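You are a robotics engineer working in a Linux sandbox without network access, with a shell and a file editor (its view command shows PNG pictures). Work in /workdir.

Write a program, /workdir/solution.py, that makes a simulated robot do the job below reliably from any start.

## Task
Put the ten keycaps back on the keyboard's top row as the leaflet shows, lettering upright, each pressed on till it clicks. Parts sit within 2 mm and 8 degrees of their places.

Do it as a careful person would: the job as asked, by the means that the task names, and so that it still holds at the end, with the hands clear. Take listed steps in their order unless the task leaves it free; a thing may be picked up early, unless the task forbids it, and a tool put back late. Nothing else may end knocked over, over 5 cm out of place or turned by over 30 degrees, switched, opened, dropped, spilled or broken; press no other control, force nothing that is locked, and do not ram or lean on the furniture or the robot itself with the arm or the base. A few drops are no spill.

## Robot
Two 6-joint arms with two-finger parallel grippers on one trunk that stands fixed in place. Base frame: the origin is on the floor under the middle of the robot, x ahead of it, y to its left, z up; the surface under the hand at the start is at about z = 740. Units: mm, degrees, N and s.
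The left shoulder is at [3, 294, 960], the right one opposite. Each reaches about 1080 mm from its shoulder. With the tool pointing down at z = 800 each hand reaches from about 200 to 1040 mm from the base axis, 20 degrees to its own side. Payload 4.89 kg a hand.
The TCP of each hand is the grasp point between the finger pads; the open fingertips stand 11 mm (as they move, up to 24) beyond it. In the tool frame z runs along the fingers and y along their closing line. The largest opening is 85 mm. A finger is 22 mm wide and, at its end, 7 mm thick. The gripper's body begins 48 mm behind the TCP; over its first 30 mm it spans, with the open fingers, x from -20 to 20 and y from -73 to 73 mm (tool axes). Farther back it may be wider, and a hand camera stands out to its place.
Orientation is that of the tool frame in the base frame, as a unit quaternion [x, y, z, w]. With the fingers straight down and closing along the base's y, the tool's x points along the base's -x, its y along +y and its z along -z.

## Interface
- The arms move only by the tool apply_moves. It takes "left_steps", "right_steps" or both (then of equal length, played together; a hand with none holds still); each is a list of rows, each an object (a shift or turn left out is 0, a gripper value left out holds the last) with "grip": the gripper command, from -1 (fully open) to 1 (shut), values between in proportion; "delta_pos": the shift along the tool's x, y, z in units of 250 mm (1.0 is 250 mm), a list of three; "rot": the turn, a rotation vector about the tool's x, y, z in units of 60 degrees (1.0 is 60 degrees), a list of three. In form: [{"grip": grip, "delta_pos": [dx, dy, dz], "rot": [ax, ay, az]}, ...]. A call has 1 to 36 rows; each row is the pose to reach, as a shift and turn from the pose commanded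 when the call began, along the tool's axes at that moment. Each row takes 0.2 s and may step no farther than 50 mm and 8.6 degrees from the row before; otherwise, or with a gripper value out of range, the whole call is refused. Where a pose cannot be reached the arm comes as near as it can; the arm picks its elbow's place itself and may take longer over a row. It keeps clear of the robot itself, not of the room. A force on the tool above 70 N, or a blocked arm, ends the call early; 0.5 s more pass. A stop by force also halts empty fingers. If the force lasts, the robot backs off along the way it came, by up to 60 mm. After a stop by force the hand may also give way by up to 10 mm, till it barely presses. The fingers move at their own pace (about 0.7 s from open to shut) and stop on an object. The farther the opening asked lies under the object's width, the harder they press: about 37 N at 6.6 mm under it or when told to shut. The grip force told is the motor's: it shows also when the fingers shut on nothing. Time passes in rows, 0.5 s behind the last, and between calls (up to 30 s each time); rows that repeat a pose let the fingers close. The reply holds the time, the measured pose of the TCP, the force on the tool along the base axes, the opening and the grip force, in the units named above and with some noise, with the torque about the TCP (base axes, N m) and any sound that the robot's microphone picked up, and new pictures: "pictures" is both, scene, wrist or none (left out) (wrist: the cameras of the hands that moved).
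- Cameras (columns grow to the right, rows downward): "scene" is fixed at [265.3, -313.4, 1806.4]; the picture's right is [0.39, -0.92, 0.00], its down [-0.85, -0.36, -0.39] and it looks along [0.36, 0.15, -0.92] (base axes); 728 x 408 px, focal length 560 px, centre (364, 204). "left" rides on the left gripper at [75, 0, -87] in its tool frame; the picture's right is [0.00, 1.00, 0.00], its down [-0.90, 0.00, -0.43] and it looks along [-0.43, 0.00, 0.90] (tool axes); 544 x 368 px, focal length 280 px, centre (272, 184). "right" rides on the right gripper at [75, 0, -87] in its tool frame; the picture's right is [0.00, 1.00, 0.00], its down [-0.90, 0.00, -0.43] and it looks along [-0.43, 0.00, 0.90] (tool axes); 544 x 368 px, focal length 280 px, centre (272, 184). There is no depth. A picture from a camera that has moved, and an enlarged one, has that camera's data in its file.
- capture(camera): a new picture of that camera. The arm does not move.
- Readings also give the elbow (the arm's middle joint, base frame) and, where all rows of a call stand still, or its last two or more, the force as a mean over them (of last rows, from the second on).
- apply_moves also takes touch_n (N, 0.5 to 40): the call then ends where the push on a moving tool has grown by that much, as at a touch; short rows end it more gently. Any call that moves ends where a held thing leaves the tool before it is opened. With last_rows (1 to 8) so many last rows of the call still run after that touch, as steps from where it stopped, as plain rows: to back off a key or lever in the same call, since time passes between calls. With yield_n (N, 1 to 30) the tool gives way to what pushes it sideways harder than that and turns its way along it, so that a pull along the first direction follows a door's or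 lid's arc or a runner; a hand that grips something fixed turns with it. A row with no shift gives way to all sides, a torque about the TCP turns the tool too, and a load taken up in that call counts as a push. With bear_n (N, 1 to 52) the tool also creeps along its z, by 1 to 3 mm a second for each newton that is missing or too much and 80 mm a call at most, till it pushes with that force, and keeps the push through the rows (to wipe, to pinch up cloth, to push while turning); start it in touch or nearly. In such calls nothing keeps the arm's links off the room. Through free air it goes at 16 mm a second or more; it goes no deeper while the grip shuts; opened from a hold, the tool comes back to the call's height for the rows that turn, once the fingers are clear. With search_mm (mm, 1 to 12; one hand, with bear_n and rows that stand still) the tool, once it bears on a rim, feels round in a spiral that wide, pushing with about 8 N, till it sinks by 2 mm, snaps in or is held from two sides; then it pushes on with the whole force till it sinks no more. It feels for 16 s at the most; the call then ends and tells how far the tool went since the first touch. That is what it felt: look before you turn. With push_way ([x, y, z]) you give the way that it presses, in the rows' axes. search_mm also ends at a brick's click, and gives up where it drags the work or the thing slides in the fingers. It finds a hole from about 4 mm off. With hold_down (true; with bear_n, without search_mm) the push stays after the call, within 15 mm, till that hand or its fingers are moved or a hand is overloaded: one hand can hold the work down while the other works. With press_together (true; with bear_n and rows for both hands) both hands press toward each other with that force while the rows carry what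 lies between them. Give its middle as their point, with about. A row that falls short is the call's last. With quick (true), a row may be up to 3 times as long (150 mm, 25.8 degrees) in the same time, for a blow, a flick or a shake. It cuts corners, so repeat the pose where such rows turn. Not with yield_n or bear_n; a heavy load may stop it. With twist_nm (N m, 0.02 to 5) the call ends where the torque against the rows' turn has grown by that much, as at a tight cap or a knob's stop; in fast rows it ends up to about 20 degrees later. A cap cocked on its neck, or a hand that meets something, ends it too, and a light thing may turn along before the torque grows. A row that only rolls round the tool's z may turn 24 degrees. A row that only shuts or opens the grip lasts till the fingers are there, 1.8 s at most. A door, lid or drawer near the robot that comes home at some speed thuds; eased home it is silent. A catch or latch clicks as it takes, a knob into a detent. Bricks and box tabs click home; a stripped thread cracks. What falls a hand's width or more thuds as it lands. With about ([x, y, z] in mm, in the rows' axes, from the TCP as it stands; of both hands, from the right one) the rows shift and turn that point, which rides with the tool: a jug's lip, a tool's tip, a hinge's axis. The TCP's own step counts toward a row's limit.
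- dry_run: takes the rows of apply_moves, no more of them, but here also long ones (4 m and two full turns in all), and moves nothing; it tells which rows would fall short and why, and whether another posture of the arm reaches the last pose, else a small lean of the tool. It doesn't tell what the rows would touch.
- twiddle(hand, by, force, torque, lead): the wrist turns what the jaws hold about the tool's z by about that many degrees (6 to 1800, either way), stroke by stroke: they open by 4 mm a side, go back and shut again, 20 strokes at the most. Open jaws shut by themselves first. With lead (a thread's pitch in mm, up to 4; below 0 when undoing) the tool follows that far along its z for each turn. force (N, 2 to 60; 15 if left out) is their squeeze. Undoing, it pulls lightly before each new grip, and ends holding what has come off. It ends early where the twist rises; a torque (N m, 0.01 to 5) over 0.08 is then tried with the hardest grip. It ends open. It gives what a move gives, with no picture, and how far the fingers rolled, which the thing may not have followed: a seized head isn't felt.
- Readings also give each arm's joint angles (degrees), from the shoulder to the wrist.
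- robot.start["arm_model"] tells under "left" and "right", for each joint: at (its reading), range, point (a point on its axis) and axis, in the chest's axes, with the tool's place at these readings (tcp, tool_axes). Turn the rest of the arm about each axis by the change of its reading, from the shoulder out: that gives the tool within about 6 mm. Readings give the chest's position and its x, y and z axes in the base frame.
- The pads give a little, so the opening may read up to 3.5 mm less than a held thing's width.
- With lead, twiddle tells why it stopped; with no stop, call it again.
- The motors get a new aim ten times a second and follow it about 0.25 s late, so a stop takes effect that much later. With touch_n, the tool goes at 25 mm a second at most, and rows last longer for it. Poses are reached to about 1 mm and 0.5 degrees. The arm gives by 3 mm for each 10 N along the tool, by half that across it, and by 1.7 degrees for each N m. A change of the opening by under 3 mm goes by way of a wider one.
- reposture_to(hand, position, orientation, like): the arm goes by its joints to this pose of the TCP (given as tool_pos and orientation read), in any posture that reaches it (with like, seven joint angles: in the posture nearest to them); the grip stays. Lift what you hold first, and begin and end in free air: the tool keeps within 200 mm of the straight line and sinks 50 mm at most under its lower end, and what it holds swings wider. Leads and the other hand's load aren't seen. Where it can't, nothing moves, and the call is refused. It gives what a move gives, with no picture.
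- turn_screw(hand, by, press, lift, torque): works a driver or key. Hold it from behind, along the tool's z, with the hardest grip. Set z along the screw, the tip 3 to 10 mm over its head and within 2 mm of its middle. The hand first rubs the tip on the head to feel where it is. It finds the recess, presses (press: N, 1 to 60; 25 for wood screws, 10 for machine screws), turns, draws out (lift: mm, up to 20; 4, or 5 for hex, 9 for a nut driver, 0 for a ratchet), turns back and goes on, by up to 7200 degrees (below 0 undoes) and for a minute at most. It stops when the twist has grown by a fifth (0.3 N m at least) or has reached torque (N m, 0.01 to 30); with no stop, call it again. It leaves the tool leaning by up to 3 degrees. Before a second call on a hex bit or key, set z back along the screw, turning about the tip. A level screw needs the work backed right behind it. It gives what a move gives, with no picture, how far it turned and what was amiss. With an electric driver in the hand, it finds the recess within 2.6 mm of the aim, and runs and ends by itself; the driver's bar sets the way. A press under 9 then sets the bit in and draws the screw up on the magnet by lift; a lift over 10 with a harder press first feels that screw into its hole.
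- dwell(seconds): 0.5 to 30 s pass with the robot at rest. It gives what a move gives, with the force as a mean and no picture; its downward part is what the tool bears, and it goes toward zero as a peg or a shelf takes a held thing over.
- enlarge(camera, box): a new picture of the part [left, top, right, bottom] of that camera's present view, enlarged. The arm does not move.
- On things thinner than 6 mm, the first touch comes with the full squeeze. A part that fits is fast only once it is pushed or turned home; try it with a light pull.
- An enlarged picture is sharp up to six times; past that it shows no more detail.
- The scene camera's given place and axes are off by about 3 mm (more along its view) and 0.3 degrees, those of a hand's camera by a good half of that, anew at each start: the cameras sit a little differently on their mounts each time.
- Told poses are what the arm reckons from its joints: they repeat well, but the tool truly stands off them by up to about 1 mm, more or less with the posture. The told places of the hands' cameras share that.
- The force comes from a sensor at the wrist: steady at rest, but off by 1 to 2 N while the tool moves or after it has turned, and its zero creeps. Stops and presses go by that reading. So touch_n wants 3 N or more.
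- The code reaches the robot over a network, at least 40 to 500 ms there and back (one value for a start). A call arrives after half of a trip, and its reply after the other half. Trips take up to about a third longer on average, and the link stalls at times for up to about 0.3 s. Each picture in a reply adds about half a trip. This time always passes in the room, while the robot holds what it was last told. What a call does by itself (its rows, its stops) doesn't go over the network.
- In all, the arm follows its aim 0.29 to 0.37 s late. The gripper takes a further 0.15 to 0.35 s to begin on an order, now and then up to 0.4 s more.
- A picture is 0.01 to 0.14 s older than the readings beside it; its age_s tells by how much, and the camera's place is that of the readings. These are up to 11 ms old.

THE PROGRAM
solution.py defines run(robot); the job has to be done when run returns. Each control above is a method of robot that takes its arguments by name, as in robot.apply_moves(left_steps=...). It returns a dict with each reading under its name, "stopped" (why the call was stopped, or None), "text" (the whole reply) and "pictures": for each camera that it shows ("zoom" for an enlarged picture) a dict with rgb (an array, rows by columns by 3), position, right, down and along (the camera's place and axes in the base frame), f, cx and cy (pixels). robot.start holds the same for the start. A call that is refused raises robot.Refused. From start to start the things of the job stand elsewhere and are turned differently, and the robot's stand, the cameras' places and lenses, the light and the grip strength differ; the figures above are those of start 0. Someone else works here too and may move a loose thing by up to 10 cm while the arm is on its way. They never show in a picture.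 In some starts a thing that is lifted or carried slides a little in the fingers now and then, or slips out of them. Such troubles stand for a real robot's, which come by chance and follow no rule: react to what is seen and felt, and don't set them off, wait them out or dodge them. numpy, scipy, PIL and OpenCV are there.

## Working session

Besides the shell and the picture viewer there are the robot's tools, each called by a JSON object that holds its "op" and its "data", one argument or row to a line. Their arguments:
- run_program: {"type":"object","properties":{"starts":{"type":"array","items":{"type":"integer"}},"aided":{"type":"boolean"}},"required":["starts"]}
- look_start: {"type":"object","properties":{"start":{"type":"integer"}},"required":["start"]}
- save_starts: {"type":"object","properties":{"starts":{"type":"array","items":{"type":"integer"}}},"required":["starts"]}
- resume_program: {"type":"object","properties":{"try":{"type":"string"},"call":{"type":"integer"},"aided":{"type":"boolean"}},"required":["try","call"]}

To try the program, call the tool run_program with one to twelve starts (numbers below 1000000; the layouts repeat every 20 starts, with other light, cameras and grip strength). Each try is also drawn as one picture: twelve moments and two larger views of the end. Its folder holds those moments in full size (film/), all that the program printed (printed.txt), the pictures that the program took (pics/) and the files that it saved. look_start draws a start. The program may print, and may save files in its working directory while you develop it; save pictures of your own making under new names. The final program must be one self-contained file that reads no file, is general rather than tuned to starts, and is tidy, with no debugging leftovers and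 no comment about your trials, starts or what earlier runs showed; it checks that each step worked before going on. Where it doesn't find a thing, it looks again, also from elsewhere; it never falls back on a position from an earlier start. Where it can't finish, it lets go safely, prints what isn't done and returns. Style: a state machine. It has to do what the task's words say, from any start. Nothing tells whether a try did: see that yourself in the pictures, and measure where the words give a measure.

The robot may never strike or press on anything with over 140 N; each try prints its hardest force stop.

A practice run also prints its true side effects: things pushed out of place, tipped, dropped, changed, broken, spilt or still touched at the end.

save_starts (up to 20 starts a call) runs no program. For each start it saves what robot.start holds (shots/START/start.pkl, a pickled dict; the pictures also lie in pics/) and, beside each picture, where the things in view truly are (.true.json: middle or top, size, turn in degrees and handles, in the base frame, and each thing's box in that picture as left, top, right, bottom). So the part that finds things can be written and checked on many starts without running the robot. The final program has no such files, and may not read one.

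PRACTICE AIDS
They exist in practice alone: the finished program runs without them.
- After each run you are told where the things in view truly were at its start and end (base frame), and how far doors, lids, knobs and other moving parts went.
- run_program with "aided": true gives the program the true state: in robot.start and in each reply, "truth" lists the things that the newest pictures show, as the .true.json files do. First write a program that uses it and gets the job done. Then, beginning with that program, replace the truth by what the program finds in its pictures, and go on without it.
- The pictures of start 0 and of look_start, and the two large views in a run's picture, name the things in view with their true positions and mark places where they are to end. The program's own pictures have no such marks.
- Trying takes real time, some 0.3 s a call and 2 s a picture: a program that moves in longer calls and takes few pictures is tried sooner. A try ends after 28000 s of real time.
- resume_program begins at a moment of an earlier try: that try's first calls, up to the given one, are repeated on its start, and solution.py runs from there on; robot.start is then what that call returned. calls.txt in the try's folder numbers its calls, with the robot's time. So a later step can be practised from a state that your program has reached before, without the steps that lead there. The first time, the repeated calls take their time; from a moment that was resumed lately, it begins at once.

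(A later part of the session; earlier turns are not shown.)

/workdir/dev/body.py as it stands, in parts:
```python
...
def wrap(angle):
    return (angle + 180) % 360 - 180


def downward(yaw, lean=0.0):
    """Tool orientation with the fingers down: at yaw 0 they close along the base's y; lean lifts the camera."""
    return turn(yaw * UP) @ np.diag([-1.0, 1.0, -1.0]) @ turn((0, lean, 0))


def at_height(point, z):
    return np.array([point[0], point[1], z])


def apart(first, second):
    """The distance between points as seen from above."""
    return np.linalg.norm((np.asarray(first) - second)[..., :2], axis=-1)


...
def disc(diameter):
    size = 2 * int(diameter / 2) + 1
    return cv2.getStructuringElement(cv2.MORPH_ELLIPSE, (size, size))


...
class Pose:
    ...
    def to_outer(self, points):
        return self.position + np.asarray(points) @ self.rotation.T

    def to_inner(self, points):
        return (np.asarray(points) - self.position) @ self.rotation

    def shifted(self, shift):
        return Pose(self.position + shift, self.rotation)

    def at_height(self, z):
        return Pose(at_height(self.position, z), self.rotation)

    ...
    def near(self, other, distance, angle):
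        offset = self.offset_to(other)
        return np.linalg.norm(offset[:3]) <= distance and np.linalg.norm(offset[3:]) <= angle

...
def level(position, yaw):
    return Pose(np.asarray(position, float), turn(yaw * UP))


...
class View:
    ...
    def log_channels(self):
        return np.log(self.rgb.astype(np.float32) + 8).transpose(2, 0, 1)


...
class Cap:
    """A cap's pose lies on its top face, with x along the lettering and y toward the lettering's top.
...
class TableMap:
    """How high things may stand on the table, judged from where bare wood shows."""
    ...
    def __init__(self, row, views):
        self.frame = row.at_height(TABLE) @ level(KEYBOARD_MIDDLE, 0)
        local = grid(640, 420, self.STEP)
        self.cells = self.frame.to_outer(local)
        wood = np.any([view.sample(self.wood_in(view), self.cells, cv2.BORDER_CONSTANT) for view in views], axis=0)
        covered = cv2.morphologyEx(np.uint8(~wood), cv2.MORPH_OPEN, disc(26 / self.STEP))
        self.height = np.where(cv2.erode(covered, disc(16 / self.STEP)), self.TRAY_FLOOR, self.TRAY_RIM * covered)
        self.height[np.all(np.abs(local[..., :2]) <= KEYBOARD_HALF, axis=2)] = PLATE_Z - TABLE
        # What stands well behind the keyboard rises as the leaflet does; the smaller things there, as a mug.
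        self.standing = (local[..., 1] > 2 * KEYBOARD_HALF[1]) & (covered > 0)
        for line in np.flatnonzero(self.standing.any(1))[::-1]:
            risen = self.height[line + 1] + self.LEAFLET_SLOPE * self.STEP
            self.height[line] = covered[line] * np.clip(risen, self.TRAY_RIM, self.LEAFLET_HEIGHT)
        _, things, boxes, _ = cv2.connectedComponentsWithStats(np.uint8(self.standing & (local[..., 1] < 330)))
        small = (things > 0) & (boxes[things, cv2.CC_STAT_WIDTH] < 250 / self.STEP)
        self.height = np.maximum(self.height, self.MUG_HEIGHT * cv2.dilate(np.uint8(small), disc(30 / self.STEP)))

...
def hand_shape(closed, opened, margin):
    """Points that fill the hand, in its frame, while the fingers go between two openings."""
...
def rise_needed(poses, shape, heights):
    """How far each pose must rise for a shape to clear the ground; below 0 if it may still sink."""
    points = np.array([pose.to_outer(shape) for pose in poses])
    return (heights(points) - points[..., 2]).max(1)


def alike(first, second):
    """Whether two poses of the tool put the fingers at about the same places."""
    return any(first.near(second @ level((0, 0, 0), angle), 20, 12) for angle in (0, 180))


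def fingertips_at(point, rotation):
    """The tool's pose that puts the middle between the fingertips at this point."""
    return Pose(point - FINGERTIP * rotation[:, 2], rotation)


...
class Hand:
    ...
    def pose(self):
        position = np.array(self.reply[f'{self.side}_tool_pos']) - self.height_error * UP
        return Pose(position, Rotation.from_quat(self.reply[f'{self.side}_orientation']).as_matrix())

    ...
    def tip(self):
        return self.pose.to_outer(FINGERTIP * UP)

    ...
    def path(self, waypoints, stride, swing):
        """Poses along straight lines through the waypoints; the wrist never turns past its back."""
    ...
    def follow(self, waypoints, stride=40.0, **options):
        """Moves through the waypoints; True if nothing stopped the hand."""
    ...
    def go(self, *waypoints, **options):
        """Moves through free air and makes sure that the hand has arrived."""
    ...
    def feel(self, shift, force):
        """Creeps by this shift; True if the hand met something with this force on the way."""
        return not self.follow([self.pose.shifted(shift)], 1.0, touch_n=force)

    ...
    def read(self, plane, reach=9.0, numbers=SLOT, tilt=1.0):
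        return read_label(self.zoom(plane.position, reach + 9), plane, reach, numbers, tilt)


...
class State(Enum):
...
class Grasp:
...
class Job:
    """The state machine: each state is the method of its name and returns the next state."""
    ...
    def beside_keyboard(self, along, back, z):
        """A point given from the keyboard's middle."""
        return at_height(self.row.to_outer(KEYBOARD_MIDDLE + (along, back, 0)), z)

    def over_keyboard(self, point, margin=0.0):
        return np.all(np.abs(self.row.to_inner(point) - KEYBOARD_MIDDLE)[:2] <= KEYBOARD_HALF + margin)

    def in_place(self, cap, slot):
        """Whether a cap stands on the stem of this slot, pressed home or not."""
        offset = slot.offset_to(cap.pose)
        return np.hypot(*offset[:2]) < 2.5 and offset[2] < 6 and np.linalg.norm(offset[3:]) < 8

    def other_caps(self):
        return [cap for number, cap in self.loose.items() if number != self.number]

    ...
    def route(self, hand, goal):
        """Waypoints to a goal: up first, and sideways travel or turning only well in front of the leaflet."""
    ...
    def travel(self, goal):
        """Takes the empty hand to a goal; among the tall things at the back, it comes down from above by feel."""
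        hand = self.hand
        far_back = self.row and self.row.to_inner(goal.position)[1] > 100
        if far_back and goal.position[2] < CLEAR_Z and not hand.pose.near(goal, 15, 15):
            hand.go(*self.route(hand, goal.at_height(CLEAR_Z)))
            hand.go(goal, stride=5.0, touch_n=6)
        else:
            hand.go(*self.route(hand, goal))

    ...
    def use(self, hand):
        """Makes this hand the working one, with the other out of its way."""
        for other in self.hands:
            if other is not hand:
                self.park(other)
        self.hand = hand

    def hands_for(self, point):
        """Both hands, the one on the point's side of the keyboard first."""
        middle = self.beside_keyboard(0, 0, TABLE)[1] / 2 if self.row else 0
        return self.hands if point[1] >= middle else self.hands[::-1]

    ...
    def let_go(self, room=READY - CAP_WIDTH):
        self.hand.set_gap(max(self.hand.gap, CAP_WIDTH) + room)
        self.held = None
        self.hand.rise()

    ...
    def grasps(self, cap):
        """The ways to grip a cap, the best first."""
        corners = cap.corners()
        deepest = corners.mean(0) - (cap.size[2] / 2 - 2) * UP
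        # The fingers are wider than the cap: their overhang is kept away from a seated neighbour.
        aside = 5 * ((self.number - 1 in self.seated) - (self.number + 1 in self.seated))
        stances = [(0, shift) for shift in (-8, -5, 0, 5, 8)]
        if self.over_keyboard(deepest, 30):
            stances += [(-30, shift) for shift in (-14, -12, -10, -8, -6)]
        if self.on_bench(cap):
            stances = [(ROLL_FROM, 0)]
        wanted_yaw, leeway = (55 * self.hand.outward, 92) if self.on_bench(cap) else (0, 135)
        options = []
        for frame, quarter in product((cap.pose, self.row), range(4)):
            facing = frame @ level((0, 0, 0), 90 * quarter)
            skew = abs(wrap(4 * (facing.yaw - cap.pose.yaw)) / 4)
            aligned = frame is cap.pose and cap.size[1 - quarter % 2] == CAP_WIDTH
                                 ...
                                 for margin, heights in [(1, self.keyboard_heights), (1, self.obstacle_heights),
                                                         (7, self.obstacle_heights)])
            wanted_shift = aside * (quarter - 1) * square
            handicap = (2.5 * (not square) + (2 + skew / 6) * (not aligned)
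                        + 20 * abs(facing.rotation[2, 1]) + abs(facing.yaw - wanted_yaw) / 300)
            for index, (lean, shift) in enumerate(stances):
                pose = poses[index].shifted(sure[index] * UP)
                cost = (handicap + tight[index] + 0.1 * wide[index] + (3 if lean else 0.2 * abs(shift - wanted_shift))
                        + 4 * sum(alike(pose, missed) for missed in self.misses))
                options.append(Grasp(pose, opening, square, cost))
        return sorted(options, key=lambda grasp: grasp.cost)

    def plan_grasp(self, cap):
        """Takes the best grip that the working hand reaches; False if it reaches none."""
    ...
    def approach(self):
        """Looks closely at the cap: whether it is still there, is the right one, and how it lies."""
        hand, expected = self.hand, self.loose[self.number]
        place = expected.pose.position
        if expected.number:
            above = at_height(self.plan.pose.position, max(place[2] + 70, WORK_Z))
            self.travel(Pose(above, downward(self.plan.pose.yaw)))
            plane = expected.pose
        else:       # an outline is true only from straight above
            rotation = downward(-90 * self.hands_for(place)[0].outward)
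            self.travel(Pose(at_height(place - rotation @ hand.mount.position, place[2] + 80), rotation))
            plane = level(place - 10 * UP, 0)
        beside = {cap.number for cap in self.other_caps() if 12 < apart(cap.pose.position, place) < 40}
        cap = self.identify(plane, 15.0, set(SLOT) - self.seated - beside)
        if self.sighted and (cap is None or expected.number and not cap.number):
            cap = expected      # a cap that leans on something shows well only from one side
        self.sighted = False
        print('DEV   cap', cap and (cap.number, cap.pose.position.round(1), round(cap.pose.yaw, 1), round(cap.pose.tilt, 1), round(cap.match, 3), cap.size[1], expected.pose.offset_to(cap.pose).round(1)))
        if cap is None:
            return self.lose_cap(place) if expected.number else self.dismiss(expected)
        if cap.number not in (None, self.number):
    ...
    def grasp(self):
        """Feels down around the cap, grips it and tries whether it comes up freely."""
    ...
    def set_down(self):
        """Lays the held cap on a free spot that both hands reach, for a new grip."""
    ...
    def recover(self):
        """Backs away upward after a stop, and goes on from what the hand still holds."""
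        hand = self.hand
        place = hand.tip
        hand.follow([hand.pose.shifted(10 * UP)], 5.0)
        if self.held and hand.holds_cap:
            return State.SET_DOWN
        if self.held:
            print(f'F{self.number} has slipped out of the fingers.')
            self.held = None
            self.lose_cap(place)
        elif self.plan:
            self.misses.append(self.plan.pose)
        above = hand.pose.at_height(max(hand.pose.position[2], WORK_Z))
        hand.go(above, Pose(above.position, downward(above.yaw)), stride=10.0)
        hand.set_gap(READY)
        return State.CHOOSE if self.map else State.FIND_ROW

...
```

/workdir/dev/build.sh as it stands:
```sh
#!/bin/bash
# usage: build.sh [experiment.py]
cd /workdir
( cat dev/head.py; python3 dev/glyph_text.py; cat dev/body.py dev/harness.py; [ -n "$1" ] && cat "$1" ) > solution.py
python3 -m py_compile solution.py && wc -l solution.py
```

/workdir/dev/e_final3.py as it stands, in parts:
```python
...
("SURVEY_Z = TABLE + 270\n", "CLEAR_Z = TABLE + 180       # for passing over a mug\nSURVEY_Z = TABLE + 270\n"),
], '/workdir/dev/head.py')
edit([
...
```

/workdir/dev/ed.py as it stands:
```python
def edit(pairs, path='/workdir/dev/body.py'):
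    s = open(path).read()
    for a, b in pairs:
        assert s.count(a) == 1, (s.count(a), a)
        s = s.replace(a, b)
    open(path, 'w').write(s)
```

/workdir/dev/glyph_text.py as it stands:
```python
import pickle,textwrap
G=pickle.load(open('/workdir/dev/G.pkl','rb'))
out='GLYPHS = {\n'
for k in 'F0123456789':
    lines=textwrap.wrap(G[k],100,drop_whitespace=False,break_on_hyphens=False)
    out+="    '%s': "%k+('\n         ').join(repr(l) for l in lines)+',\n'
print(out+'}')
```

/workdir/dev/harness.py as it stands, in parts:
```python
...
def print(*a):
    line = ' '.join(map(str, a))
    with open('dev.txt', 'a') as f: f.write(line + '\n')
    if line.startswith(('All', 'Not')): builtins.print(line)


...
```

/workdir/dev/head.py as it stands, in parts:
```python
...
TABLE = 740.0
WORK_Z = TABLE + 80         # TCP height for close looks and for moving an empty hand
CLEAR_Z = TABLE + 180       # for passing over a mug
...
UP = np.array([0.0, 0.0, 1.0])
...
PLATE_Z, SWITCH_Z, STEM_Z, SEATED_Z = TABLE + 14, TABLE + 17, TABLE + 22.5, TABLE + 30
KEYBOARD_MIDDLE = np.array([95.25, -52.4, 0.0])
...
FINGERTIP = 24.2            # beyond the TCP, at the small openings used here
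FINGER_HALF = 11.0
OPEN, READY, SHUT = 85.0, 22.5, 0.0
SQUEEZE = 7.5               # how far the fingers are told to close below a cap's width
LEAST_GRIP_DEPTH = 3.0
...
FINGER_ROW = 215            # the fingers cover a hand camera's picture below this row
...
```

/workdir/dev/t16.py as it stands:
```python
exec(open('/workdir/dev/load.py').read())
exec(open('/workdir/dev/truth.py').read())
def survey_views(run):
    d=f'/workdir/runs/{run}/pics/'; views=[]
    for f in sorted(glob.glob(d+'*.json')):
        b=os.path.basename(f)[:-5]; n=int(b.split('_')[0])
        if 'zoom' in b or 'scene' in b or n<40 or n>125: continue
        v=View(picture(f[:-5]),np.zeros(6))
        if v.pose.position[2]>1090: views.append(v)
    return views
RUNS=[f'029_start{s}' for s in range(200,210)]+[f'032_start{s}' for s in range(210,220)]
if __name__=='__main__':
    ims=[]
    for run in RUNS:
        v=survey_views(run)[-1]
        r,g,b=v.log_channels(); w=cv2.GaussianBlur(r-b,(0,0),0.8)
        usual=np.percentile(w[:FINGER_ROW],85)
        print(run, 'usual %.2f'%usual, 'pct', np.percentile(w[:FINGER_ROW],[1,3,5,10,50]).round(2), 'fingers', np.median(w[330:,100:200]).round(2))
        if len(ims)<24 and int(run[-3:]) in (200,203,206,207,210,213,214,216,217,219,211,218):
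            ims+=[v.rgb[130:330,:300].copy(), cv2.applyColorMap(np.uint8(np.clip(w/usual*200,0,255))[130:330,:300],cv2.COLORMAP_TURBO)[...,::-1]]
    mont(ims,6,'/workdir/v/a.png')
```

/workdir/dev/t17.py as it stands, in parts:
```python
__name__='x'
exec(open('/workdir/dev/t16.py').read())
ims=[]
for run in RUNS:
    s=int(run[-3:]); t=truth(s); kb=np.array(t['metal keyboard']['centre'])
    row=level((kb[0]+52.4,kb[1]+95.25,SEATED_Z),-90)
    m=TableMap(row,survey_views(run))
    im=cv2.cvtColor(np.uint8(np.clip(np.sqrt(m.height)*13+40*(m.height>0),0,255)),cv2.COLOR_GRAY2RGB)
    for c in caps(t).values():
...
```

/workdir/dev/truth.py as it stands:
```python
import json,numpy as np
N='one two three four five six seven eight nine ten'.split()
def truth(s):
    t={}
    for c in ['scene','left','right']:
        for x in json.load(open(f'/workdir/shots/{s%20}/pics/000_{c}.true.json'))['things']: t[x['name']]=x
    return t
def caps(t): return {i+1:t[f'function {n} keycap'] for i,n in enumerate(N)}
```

View /workdir/v/a.png

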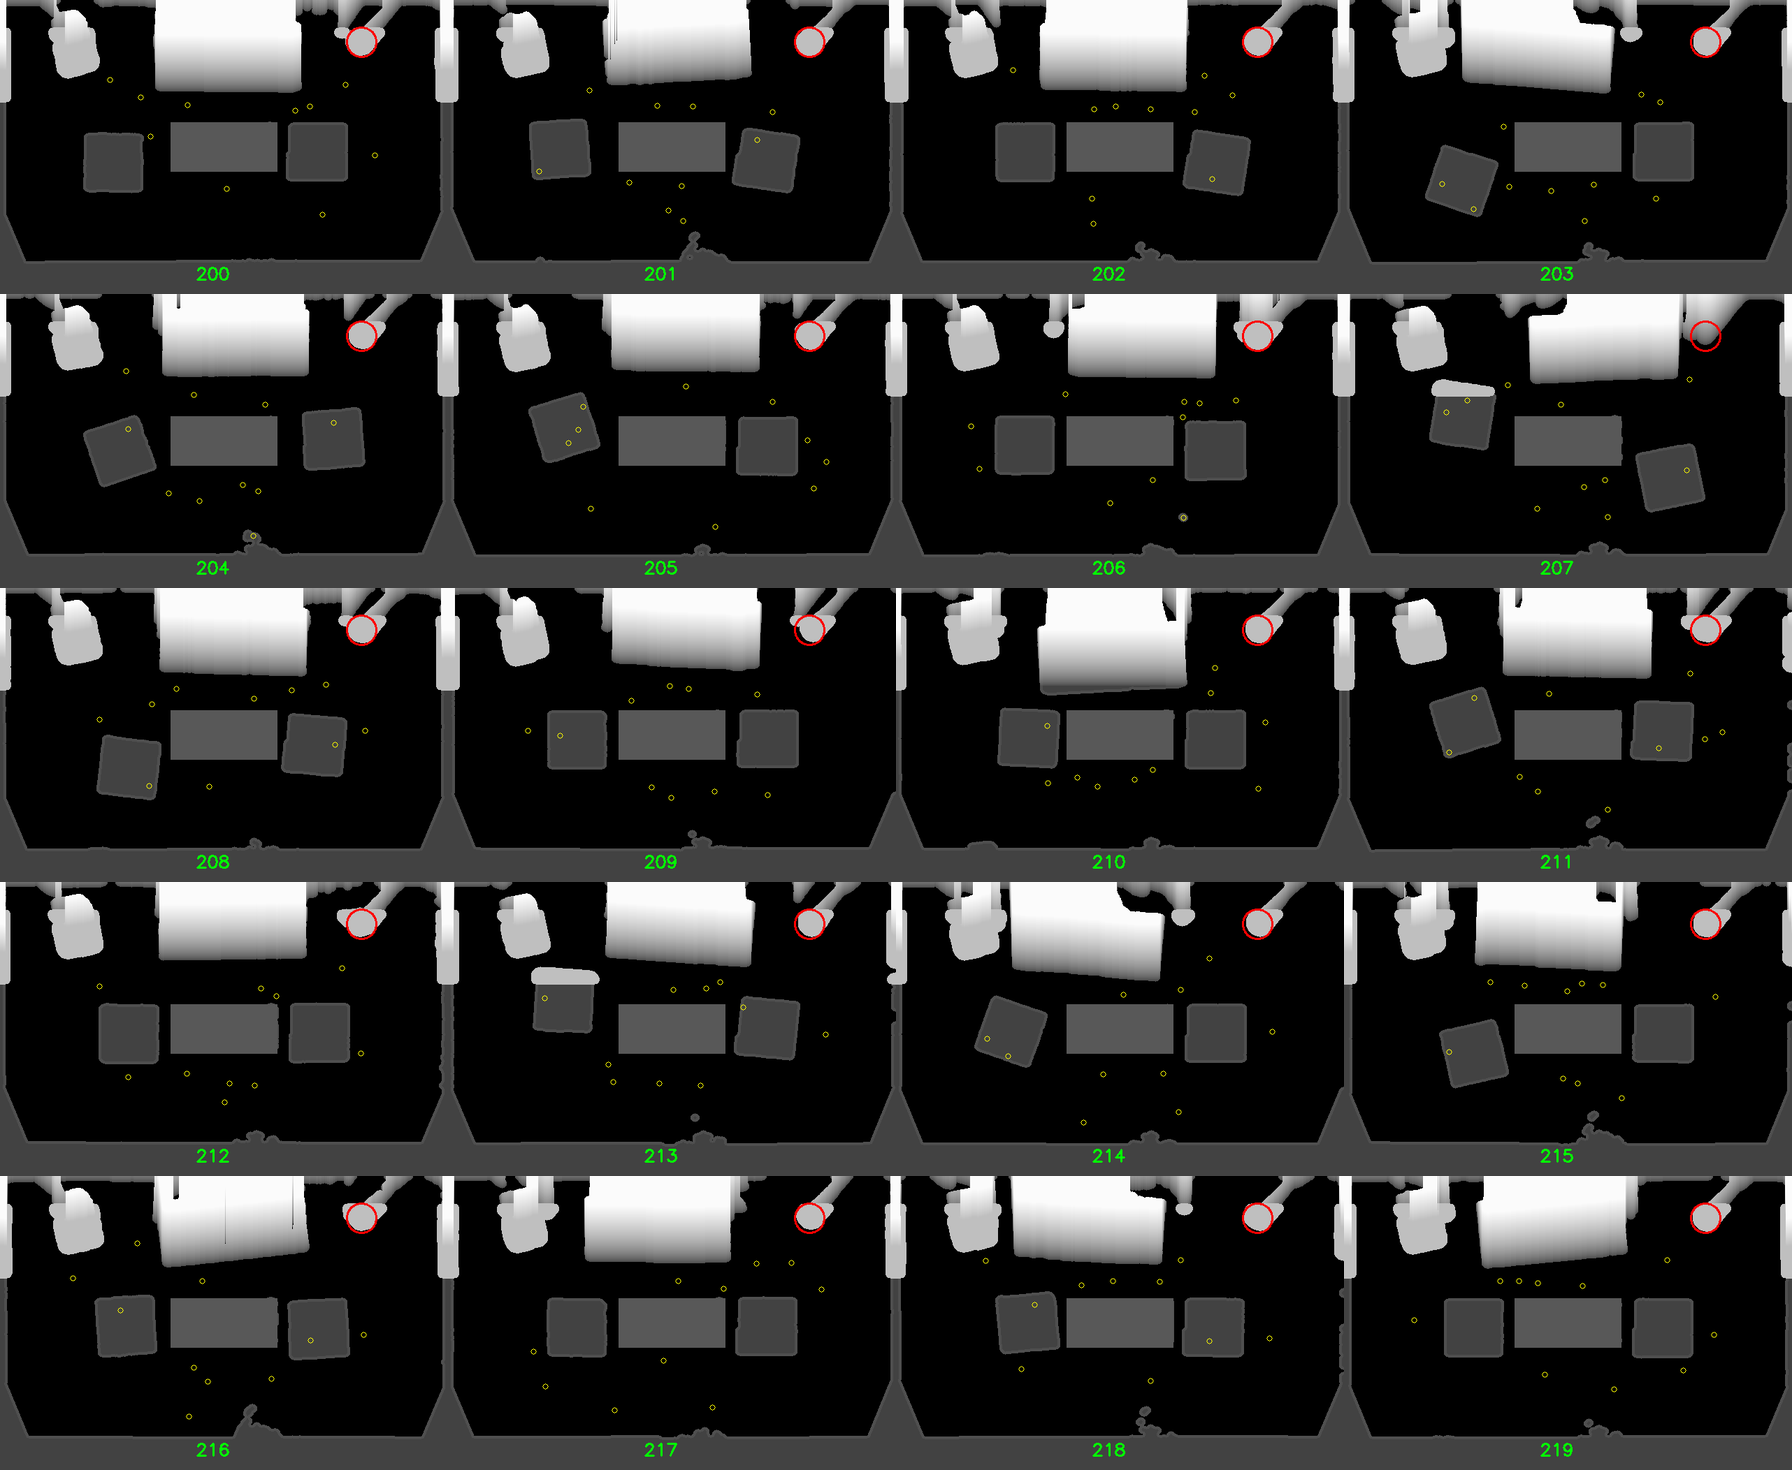

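```bash
cd /workdir && cat > dev/e_final5.py <<'EOF'
import sys; sys.path.insert(0,'/workdir/dev')
from ed import edit
edit([
("""        _, things, boxes, _ = cv2.connectedComponentsWithStats(np.uint8(self.standing & (local[..., 1] < 330)))
""", """        behind_trays = (local[..., 1] > 200) & (local[..., 1] < 305)
        _, things, boxes, _ = cv2.connectedComponentsWithStats(covered * behind_trays)
"""),
("""    def in_place(self, cap, slot):
""", """    def far_back(self, point):
        \"\"\"Whether a point lies among the tall things behind the keyboard.\"\"\"
        return self.row is not None and self.row.to_inner(point)[1] > 100

    def overreach(self, point):
        \"\"\"How far along the row a point lies beyond where the wrist is safe from a wall at the table's end.\"\"\"
        along = self.row.to_inner(point)[0] - KEYBOARD_MIDDLE[0]
        return along - np.clip(along, -450, 450)

    def in_place(self, cap, slot):
"""),
("""        \"\"\"Takes the empty hand to a goal; among the tall things at the back, it comes down from above by feel.\"\"\"
        hand = self.hand
        far_back = self.row and self.row.to_inner(goal.position)[1] > 100
        if far_back and goal.position[2] < CLEAR_Z and not hand.pose.near(goal, 15, 15):
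""", """        \"\"\"Takes the empty hand to a goal; among tall things it comes down from above, by feel.\"\"\"
        hand = self.hand
        if self.far_back(goal.position) and goal.position[2] < CLEAR_Z and not hand.pose.near(goal, 15, 15):
"""),
("""        if self.over_keyboard(deepest, 30):
""", """        if self.over_keyboard(deepest, 30) or self.far_back(deepest) or self.overreach(deepest):
"""),
("""                        + 4 * sum(alike(pose, missed) for missed in self.misses))
""", """                        + 4 * sum(alike(pose, missed) for missed in self.misses)
                        + abs(self.overreach(pose.to_outer(WRIST))))
"""),
("""            above = at_height(self.plan.pose.position, max(place[2] + 70, WORK_Z))
            self.travel(Pose(above, downward(self.plan.pose.yaw)))
            plane = expected.pose
""", """            beyond = self.overreach(place) * self.row.rotation[:, 0]
            position, yaw = (place - beyond, 0) if beyond.any() else (self.plan.pose.position, self.plan.pose.yaw)
            viewpoint = Pose(at_height(position, max(place[2] + 70, WORK_Z)), downward(yaw))
            plane = expected.pose
"""),
("""            self.travel(Pose(at_height(place - rotation @ hand.mount.position, place[2] + 80), rotation))
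            plane = level(place - 10 * UP, 0)
""", """            viewpoint = Pose(at_height(place - rotation @ hand.mount.position, place[2] + 80), rotation)
            plane = level(place - 10 * UP, 0)
        rise = rise_needed([viewpoint], hand_shape(0, READY, 8), self.ground_heights)[0] + 5
        self.travel(viewpoint.shifted(max(rise, 0) * UP))
"""),
("""            self.misses.append(self.plan.pose)
        above""", """            self.misses.append(self.plan.pose)
            self.attempts[self.number] += 2
        above"""),
])
edit([
("FINGER_HALF = 11.0\n", "FINGER_HALF = 11.0\nWRIST = -250 * UP           # in the tool's frame\n"),
], '/workdir/dev/head.py')
EOF
python3 dev/e_final5.py && python3 dev/t17.py
cat > dev/x7.py <<'EOF'


# (along, back) targets, the yaw of a leaning hand that lays the cap there, and the offset of the stale belief
PLANS = {
    (630, -65): [((335, 262), -45, (-30, -90)), ((165, 270), 80, (60, -75)), ((400, 212), 0, (-50, -80)), ((-345, 190), 0, (-30, -90)), ((530, 40), -90, (-95, 0)), ((500, -120), -90, (-80, 30))],
    (680, -115): [((300, 280), -70, (-10, -95)), ((420, 215), 0, (-80, -50)), ((-250, 290), -70, (-30, -90)), ((-330, 250), 0, (10, -95)), ((20, 135), 0, (0, -30)), ((-535, -50), 90, (95, 0))],
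    (580, -15): [((350, 235), -30, (-50, -80)), ((-215, 270), -80, (-60, -70)), ((305, 290), -20, (20, -95)), ((-400, 195), 0, (0, -95)), ((0, 165), 0, (60, -60)), ((520, 100), -80, (-95, 0))],
}

def shift_caps(job):
    middle = job.beside_keyboard(0, 0, TABLE)
    key = min(PLANS, key=lambda k: apart(np.array(k, float), middle[:2]))
    for number, (target, yaw, stale) in zip(range(10, 0, -1), PLANS[key]):
        point = job.beside_keyboard(*target, TABLE)
        job.number = number
        if number not in job.loose or min(apart(c.pose.position, point) for c in job.other_caps()) < 28: continue
        job.misses.clear()
        hand = job.hands_for(point)[0]
        try:
            # bring the cap to the bench with the near hand, then take it with a leaning grip
            job.use(job.hands_for(job.loose[number].pose.position)[0])
            if not job.plan_grasp(job.loose[number]) or job.approach() is not State.GRASP or job.grasp() is State.CHOOSE:
                print('INJECT skip', number); continue
            job.set_down()
            job.use(hand)
            job.plan_grasp(job.loose[number]); job.approach()
            cap = job.loose[number]
            face = min((wrap(cap.pose.yaw + 90 * q) for q in range(4)), key=lambda a: abs(a - yaw))
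            rotation = downward(face, -30)
            job.plan = Grasp(fingertips_at(at_height(cap.pose.position, TABLE + 7) - 9 * rotation[:, 0], rotation), 24, False, 0)
            if job.grasp() is State.CHOOSE:
                print('INJECT skip lean', number); continue
            hand.rise()
            rotation = downward(yaw, -30)
            low = Pose(at_height(point - rotation @ job.held.pose.position, hand.pose.position[2]), rotation)
            high = low.at_height(CLEAR_Z + 40)
            hand.go(*job.route(hand, high))
            hand.follow([high.at_height(TABLE + FINGERTIP + 16)], stride=5.0, touch_n=4)
            hand.feel(-20 * UP, 4)
            print('INJECT', number, target, 'tip', hand.tip.round())
            job.let_go()
            hand.go(hand.pose.at_height(CLEAR_Z + 40))
            job.loose[number] = Cap(number, level(job.beside_keyboard(*np.add(target, stale), TABLE + 10), 0))
        except Interrupted as e:
            print('INJECT trouble', e); job.recover()
    job.number = job.bench = None
    job.attempts.clear()
    print('INJECT done')

_feel_table = Job.feel_table
def feel_table(job):
    state = _feel_table(job)
    shift_caps(job)
    return state
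Job.feel_table = feel_table
EOF
dev/build.sh dev/x7.py
```

```text
1369 solution.py
```

View /workdir/v/a.png

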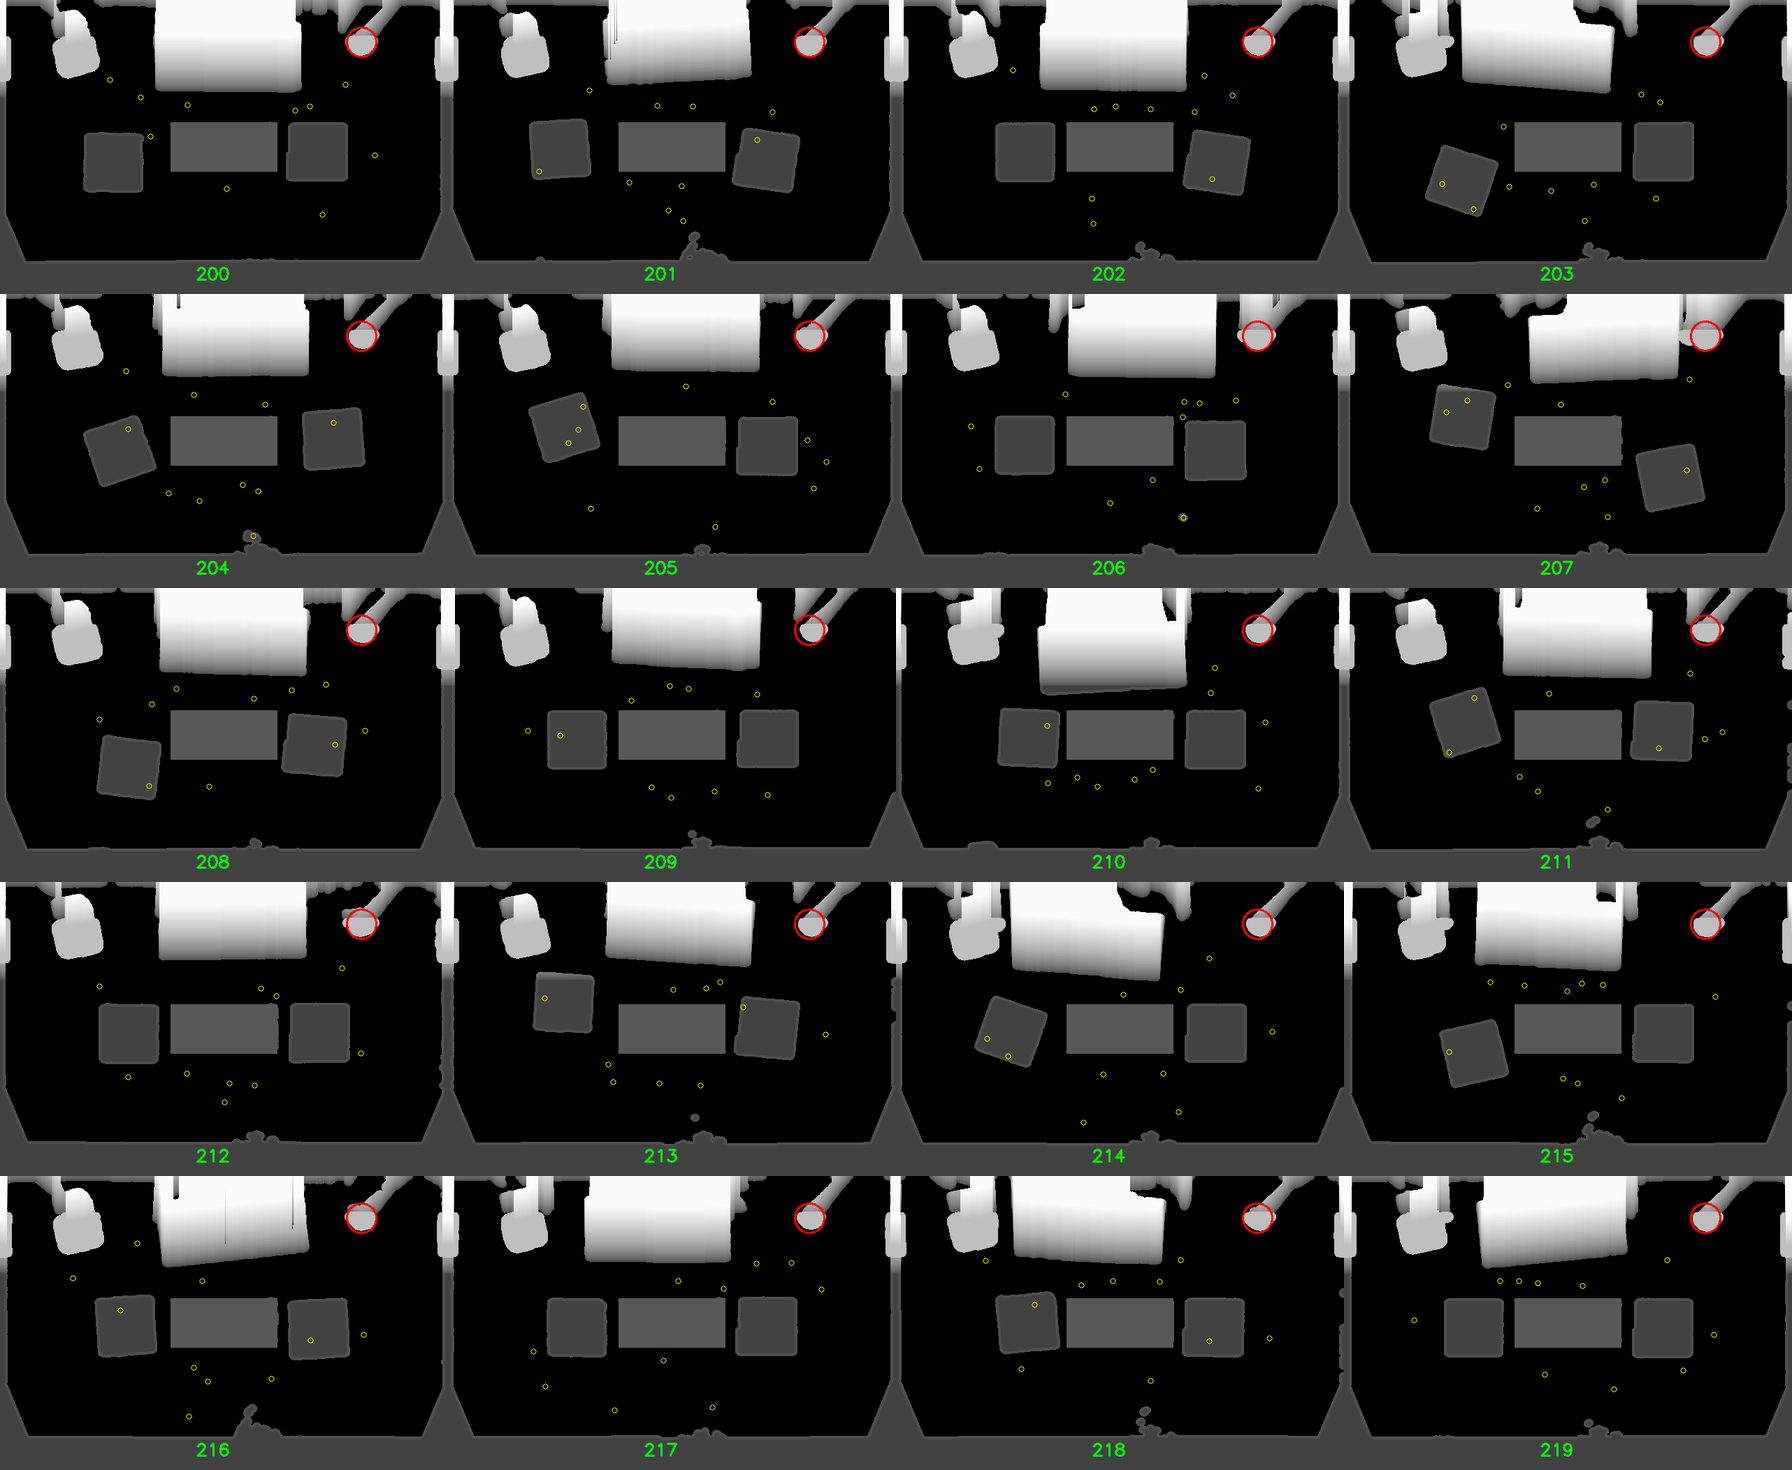

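```bash
cd /workdir && cat > dev/t18.py <<'EOF'
__name__='x'
exec(open('/workdir/dev/t16.py').read())
V={run:survey_views(run) for run in RUNS}
for off in (0.2,0.22,0.24,0.26,0.28):
    def wood_in(view, off=off):
        red, _, blue = view.log_channels()
        warmth = cv2.GaussianBlur(red - blue, (0, 0), 0.8)
        usual = np.percentile(warmth[:FINGER_ROW], 85)
        return np.uint8((warmth > usual - off) & (view.rgb[..., 0] > 55))
    TableMap.wood_in=staticmethod(wood_in)
    mug,false=[],[]
    for run in RUNS:
        s=int(run[-3:]); t=truth(s); kb=np.array(t['metal keyboard']['centre'])
        m=TableMap(level((kb[0]+52.4,kb[1]+95.25,SEATED_Z),-90),V[run])
        rel=m.cells-kb
        front=(np.hypot(rel[...,0]-301,rel[...,1]+394)<42)&(rel[...,0]<305)
        mug.append((m.height[front]>=130).mean())
        zone=(rel[...,0]>-318)&(rel[...,0]<-200)&(np.abs(rel[...,1])<200)
        false.append(int((m.height[zone]>0).sum()*4/100))
    print(off,'mug',np.round(mug,1).tolist(),'\n     false cm2',false)
EOF
python3 dev/t18.py
```

```text
0.2 mug [0.9, 0.9, 0.9, 0.9, 0.9, 0.9, 1.0, 0.9, 0.9, 0.7, 0.9, 0.9, 0.9, 0.8, 0.8, 0.9, 0.9, 0.8, 0.9, 0.9] 
     false cm2 [0, 40, 23, 23, 35, 8, 21, 17, 7, 18, 10, 28, 16, 21, 12, 39, 47, 9, 29, 19]
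0.22 mug [0.9, 0.9, 0.9, 0.9, 0.9, 0.9, 1.0, 0.9, 0.9, 0.7, 0.8, 0.8, 0.9, 0.8, 0.8, 0.8, 0.8, 0.8, 0.8, 0.9] 
     false cm2 [0, 8, 0, 0, 13, 0, 0, 0, 0, 0, 0, 0, 0, 0, 0, 7, 6, 0, 0, 0]
0.24 mug [0.9, 0.9, 0.9, 0.9, 0.8, 0.9, 0.9, 0.9, 0.9, 0.7, 0.8, 0.4, 0.8, 0.8, 0.8, 0.8, 0.4, 0.7, 0.8, 0.9] 
     false cm2 [0, 0, 0, 0, 4, 0, 0, 0, 0, 0, 0, 0, 0, 0, 0, 0, 0, 0, 0, 0]
0.26 mug [0.9, 0.9, 0.9, 0.9, 0.8, 0.9, 0.9, 0.9, 0.8, 0.7, 0.8, 0.0, 0.3, 0.7, 0.7, 0.8, 0.0, 0.7, 0.8, 0.9] 
     false cm2 [0, 0, 0, 0, 0, 0, 0, 0, 0, 0, 0, 0, 0, 0, 0, 0, 0, 0, 0, 0]
0.28 mug [0.8, 0.9, 0.8, 0.8, 0.8, 0.8, 0.9, 0.9, 0.8, 0.7, 0.8, 0.0, 0.1, 0.7, 0.7, 0.8, 0.0, 0.7, 0.7, 0.8] 
     false cm2 [0, 0, 0, 0, 0, 0, 0, 0, 0, 0, 0, 0, 0, 0, 0, 0, 0, 0, 0, 0]
```

```bash
cd /workdir && python3 - <<'EOF'
import sys; sys.path.insert(0,'/workdir/dev')
from ed import edit
edit([("usual - 0.2)", "usual - 0.22)"), ("np.uint8(small), disc(30 / self.STEP)", "np.uint8(small), disc(38 / self.STEP)")])
EOF
dev/build.sh dev/x7.py
```

```text
1369 solution.py
```

{"op": "run_program", "data": {
  "starts": [14,0,9],
  "aided": true
}}

```text
start 14: the program ran to its end; ended at 1285 s after 671 calls; force stops 0; side effects: none; picture: runs/034_start14/film.png
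truly, at the start (base frame, mm): function one keycap middle [361.0, 38.0, 745.0], turned 77.0 degrees; function two keycap middle [728.0, -75.0, 745.0], turned 51.0 degrees; function three keycap middle [622.0, -500.0, 745.0], turned 100.0 degrees; function four keycap middle [503.0, -190.0, 745.0], turned 77.0 degrees; function five keycap middle [742.0, -238.0, 745.0], turned -16.0 degrees; function six keycap middle [602.0, 315.0, 749.0], turned -70.0 degrees; function seven keycap middle [552.0, 254.0, 749.0], turned 54.0 degrees; function eight keycap middle [392.0, -234.0, 745.0], turned -48.0 degrees; function nine keycap middle [832.0, -320.0, 745.0], turned -130.0 degrees; function ten keycap middle [500.0, -17.0, 745.0], turned 105.0 degrees; grey keycap tray middle [615.0, -337.0, 744.0], turned -90.0 degrees; metal keyboard middle [630.0, -65.0, 755.0], turned -90.0 degrees; black keycap tray middle [623.0, 246.0, 744.0], turned -109.0 degrees; leaflet middle [875.0, 24.0, 873.0], turned -95.0 degrees; latte mug middle [940.0, -475.0, 807.0], turned -60.0 degrees
truly, at the end (base frame, mm): function one keycap middle [682.0, 30.0, 765.0], turned -90.0 degrees; function two keycap middle [682.0, 11.0, 765.0], turned -90.0 degrees; function three keycap middle [682.0, -8.0, 765.0], turned -90.0 degrees; function four keycap middle [682.0, -27.0, 765.0], turned -90.0 degrees; function five keycap middle [682.0, -56.0, 765.0], turned -90.0 degrees; function six keycap middle [682.0, -75.0, 765.0], turned -90.0 degrees; function seven keycap middle [682.0, -94.0, 765.0], turned -90.0 degrees; function eight keycap middle [682.0, -113.0, 765.0], turned -90.0 degrees; function nine keycap middle [682.0, -141.0, 765.0], turned -90.0 degrees; function ten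 keycap middle [682.0, -160.0, 765.0], turned -90.0 degrees; grey keycap tray middle [615.0, -337.0, 744.0], turned -90.0 degrees; black keycap tray middle [623.0, 246.0, 744.0], turned -109.0 degrees; metal keyboard middle [629.0, -65.0, 755.0], turned -90.0 degrees
All ten keycaps are seated.

start 0: the program ran to its end; ended at 1656 s after 917 calls; force stops 0; side effects: none; picture: runs/034_start0/film.png
truly, at the start (base frame, mm): function one keycap middle [559.0, -124.0, 745.0], turned -163.0 degrees; function two keycap middle [487.0, -397.0, 745.0], turned 40.0 degrees; function three keycap middle [797.0, -360.0, 745.0], turned 147.0 degrees; function four keycap middle [800.0, -11.0, 745.0], turned -79.0 degrees; function five keycap middle [785.0, -319.0, 745.0], turned -109.0 degrees; function six keycap middle [872.0, 211.0, 745.0], turned 179.0 degrees; function seven keycap middle [709.0, 95.0, 745.0], turned -162.0 degrees; function eight keycap middle [657.0, -546.0, 745.0], turned -176.0 degrees; function nine keycap middle [858.0, -462.0, 745.0], turned 29.0 degrees; function ten keycap middle [821.0, 123.0, 745.0], turned 125.0 degrees; grey keycap tray middle [665.0, -387.0, 744.0], turned -90.0 degrees; black keycap tray middle [635.0, 199.0, 744.0], turned -91.0 degrees; metal keyboard middle [680.0, -115.0, 755.0], turned -90.0 degrees; latte mug middle [990.0, -525.0, 807.0], turned -60.0 degrees; leaflet middle [931.0, -131.0, 873.0], turned -90.0 degrees
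truly, at the end (base frame, mm): function one keycap middle [732.0, -20.0, 765.0], turned -90.0 degrees; function two keycap middle [732.0, -39.0, 765.0], turned -90.0 degrees; function three keycap middle [732.0, -58.0, 765.0], turned -90.0 degrees; function four keycap middle [732.0, -77.0, 765.0], turned -90.0 degrees; function five keycap middle [732.0, -105.0, 765.0], turned -90.0 degrees; function six keycap middle [732.0, -124.0, 765.0], turned -90.0 degrees; function seven keycap middle [732.0, -143.0, 765.0], turned -90.0 degrees; function eight keycap middle [970.0, 135.0, 745.0], turned -71.0 degrees; function nine keycap middle [732.0, -191.0, 765.0], turned -90.0 degrees; function ten keycap middle [979.0, -460.0, 745.0], turned 110.0 degrees; grey keycap tray middle [665.0, -387.0, 744.0], turned -90.0 degrees; black keycap tray middle [635.0, 199.0, 744.0], turned -91.0 degrees; metal keyboard middle [679.0, -115.0, 755.0], turned -90.0 degrees
Not done: F8, F10 not seated.

start 9: the program ran to its end; ended at 1319 s after 660 calls; force stops 0; side effects: none; picture: runs/034_start9/film.png
truly, at the start (base frame, mm): function one keycap middle [591.0, 396.0, 745.0], turned 40.0 degrees; function two keycap middle [719.0, -8.0, 745.0], turned 35.0 degrees; function three keycap middle [418.0, -138.0, 745.0], turned 62.0 degrees; function four keycap middle [697.0, -259.0, 745.0], turned 55.0 degrees; function five keycap middle [408.0, -289.0, 745.0], turned 14.0 degrees; function six keycap middle [677.0, 102.0, 745.0], turned -148.0 degrees; function seven keycap middle [577.0, 305.0, 749.0], turned 9.0 degrees; function eight keycap middle [430.0, 42.0, 745.0], turned -41.0 degrees; function nine keycap middle [711.0, -63.0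, 745.0], turned 124.0 degrees; function ten keycap middle [400.0, -13.0, 745.0], turned 16.0 degrees; black keycap tray middle [565.0, 257.0, 744.0], turned -90.0 degrees; grey keycap tray middle [565.0, -287.0, 744.0], turned -90.0 degrees; latte mug middle [890.0, -425.0, 807.0], turned -60.0 degrees; calculator middle [870.0, 405.0, 750.0], turned -78.0 degrees; leaflet middle [861.0, -56.0, 873.0], turned -92.0 degrees; metal keyboard middle [580.0, -15.0, 755.0], turned -90.0 degrees
truly, at the end (base frame, mm): function one keycap middle [632.0, 80.0, 765.0], turned -90.0 degrees; function two keycap middle [632.0, 61.0, 765.0], turned -90.0 degrees; function three keycap middle [632.0, 42.0, 765.0], turned -90.0 degrees; function four keycap middle [632.0, 23.0, 765.0], turned -90.0 degrees; function five keycap middle [632.0, -6.0, 765.0], turned -90.0 degrees; function six keycap middle [632.0, -25.0, 765.0], turned -90.0 degrees; function seven keycap middle [632.0, -44.0, 765.0], turned -90.0 degrees; function eight keycap middle [632.0, -63.0, 765.0], turned -90.0 degrees; function nine keycap middle [632.0, -91.0, 765.0], turned -90.0 degrees; function ten keycap middle [632.0, -110.0, 765.0], turned -90.0 degrees; grey keycap tray middle [565.0, -287.0, 744.0], turned -90.0 degrees; black keycap tray middle [565.0, 257.0, 744.0], turned -90.0 degrees; metal keyboard middle [579.0, -15.0, 755.0], turned -90.0 degrees
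All ten keycaps are seated.
```

```bash
cd /workdir; for s in 14 9 0; do echo "=== $s"; grep "INJECT" runs/034_start$s/dev.txt | cut -c1-150 | tr '\n' ';'; echo; grep "interrupted\|not found\|out of reach" runs/034_start$s/dev.txt | cut -c1-110 | sed 's/row [0-9]*/row/' | sort | uniq -c; done; awk '/INJECT done/{on=1} on' runs/034_start0/dev.txt | grep -v "blob\|skim\|held\|neighbour" | cut -c1-150 | head -64
```

```text
=== 14
INJECT 10 (335, 262) tip [ 898. -404.  752.];INJECT 9 (165, 270) tip [ 903. -223.  750.];INJECT 8 (400, 212) tip [ 851. -465.  751.];INJECT 7 (-345, 190) tip [830. 280. 752.];INJECT skip lean 6;INJECT skip lean 5;INJECT done;
=== 9
INJECT 10 (350, 235) tip [ 823. -370.  751.];INJECT 9 (-215, 270) tip [853. 191. 752.];INJECT trouble stopped in row 15 (right hand): the held thing left the tool; the commanded pose is now the measured one;INJECT 7 (-400, 195) tip [784. 384. 751.];INJECT 5 (520, 100) tip [ 680. -544.  899.];INJECT done;
      1 SET_DOWN was interrupted: stopped in row (left hand): the held thing left the tool; the commanded pose is n
      1 SET_DOWN was interrupted: stopped in row (right hand): the held thing left the tool; the commanded pose is 
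=== 0
INJECT 10 (300, 280) tip [ 964. -421.  865.];INJECT 9 (420, 215) tip [ 903. -535.  752.];INJECT 8 (-250, 290) tip [973. 128. 752.];INJECT 7 (-330, 250) tip [938. 215. 751.];INJECT 6 (20, 135) tip [ 823. -134.  751.];INJECT 5 (-535, -50) tip [630. 429. 751.];INJECT done;
     31 APPROACH was interrupted: the arm fell short
INJECT done
DEV CHOOSE None left t 634.8 call 322
DEV   grasps [(0, 30, 3.1), (0, 30, 3.3), (0, 30, 5.5), (90, 30, 6.0), (90, 0, 6.6), (90, 0, 7.3)]
DEV APPROACH 10 right t None call 324
DEV   cap None
DEV CHOOSE 10 right t None call 327
DEV SEARCH 10 right t None call 327
DEV CHOOSE 10 right t None call 336
DEV   grasps [(110, 0, 147.3), (110, 0, 147.9), (-70, 0, 148.7), (-70, 0, 149.4), (110, 0, 149.9), (20, 0, 150.6)]
DEV APPROACH 10 right t None call 337
APPROACH was interrupted: the arm fell short
DEV RECOVER 10 right t 665.4 call 341
DEV CHOOSE 10 right t 669.1 call 344
DEV   grasps [(20, 0, 149.6), (20, 0, 150.6), (20, 0, 151.2), (-70, 0, 151.8), (110, 0, 151.9), (-70, 0, 152.7)]
DEV APPROACH 10 right t None call 345
APPROACH was interrupted: the arm fell short
DEV RECOVER 10 right t 679.2 call 349
DEV CHOOSE 10 right t 683.3 call 352
DEV   grasps [(110, 0, 151.3), (20, 30, 151.8), (110, 0, 152.3), (20, 30, 152.9), (-70, 0, 153.4), (110, 0, 153.9)]
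DEV APPROACH 10 right t None call 353
APPROACH was interrupted: the arm fell short
DEV RECOVER 10 right t 693.4 call 357
DEV CHOOSE 10 right t 697.0 call 360
DEV   grasps [(20, 30, 151.8), (20, 0, 153.6), (20, 0, 154.6), (0, 0, 154.7), (-90, 0, 155.0), (20, 0, 155.2)]
DEV APPROACH 10 right t None call 361
APPROACH was interrupted: the arm fell short
DEV RECOVER 10 right t 707.7 call 365
DEV CHOOSE 10 right t 711.6 call 368
DEV   grasps [(20, 0, 153.6), (20, 0, 154.6), (90, 0, 155.0), (20, 0, 155.2), (110, 0, 155.3), (0, 0, 155.7)]
DEV APPROACH 10 right t None call 369
APPROACH was interrupted: the arm fell short
DEV RECOVER 10 right t 718.4 call 372
DEV CHOOSE 10 right t 722.3 call 375
DEV   grasps [(0, 0, 154.7), (-90, 0, 155.0), (0, 0, 155.7), (-70, 0, 155.8), (110, 0, 155.9), (90, 0, 156.0)]
DEV APPROACH 10 right t None call 376
APPROACH was interrupted: the arm fell short
DEV RECOVER 10 right t 729.3 call 379
DEV CHOOSE 10 right t 733.5 call 382
DEV   grasps [(90, 0, 155.0), (110, 0, 155.3), (20, 30, 155.8), (90, 0, 156.0), (-90, 0, 156.0), (110, 0, 156.3)]
DEV APPROACH 10 right t None call 383
APPROACH was interrupted: the arm fell short
DEV RECOVER 10 right t 743.4 call 387
DEV CHOOSE 10 right t 747.1 call 390
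DEV   grasps [(110, 0, 155.3), (20, 30, 155.8), (110, 0, 156.3), (20, 30, 156.9), (110, 0, 157.3), (20, 0, 157.6)]
DEV APPROACH 10 right t None call 391
APPROACH was interrupted: the arm fell short
DEV RECOVER 10 right t 754.2 call 394
DEV CHOOSE 10 right t 758.1 call 397
DEV   grasps [(20, 30, 155.8), (0, 30, 156.9), (20, 30, 158.0), (20, 0, 158.6), (0, 0, 158.7), (-90, 0, 159.0)]
DEV APPROACH 10 right t None call 398
APPROACH was interrupted: the arm fell short
DEV RECOVER 10 right t 768.1 call 402
DEV CHOOSE 10 right t 771.8 call 405
DEV   grasps [(0, 30, 156.9), (0, 30, 158.0), (20, 0, 158.6), (90, 0, 159.0), (0, 30, 159.1), (20, 0, 159.2)]
DEV APPROACH 10 right t None call 406
APPROACH was interrupted: the arm fell short
DEV RECOVER 10 right t 778.9 call 409
DEV CHOOSE 10 right t 782.6 call 412
DEV   grasps [(0, 0, 0.0), (0, 0, 1.0), (0, 0, 1.6), (-90, 0, 2.8), (0, 30, 3.2), (90, 0, 3.8)]
DEV APPROACH 9 right t None call 413
DEV   cap None
DEV CHOOSE 9 right t None call 416
DEV SEARCH 9 right t None call 416
DEV CHOOSE 9 right t None call 421
```

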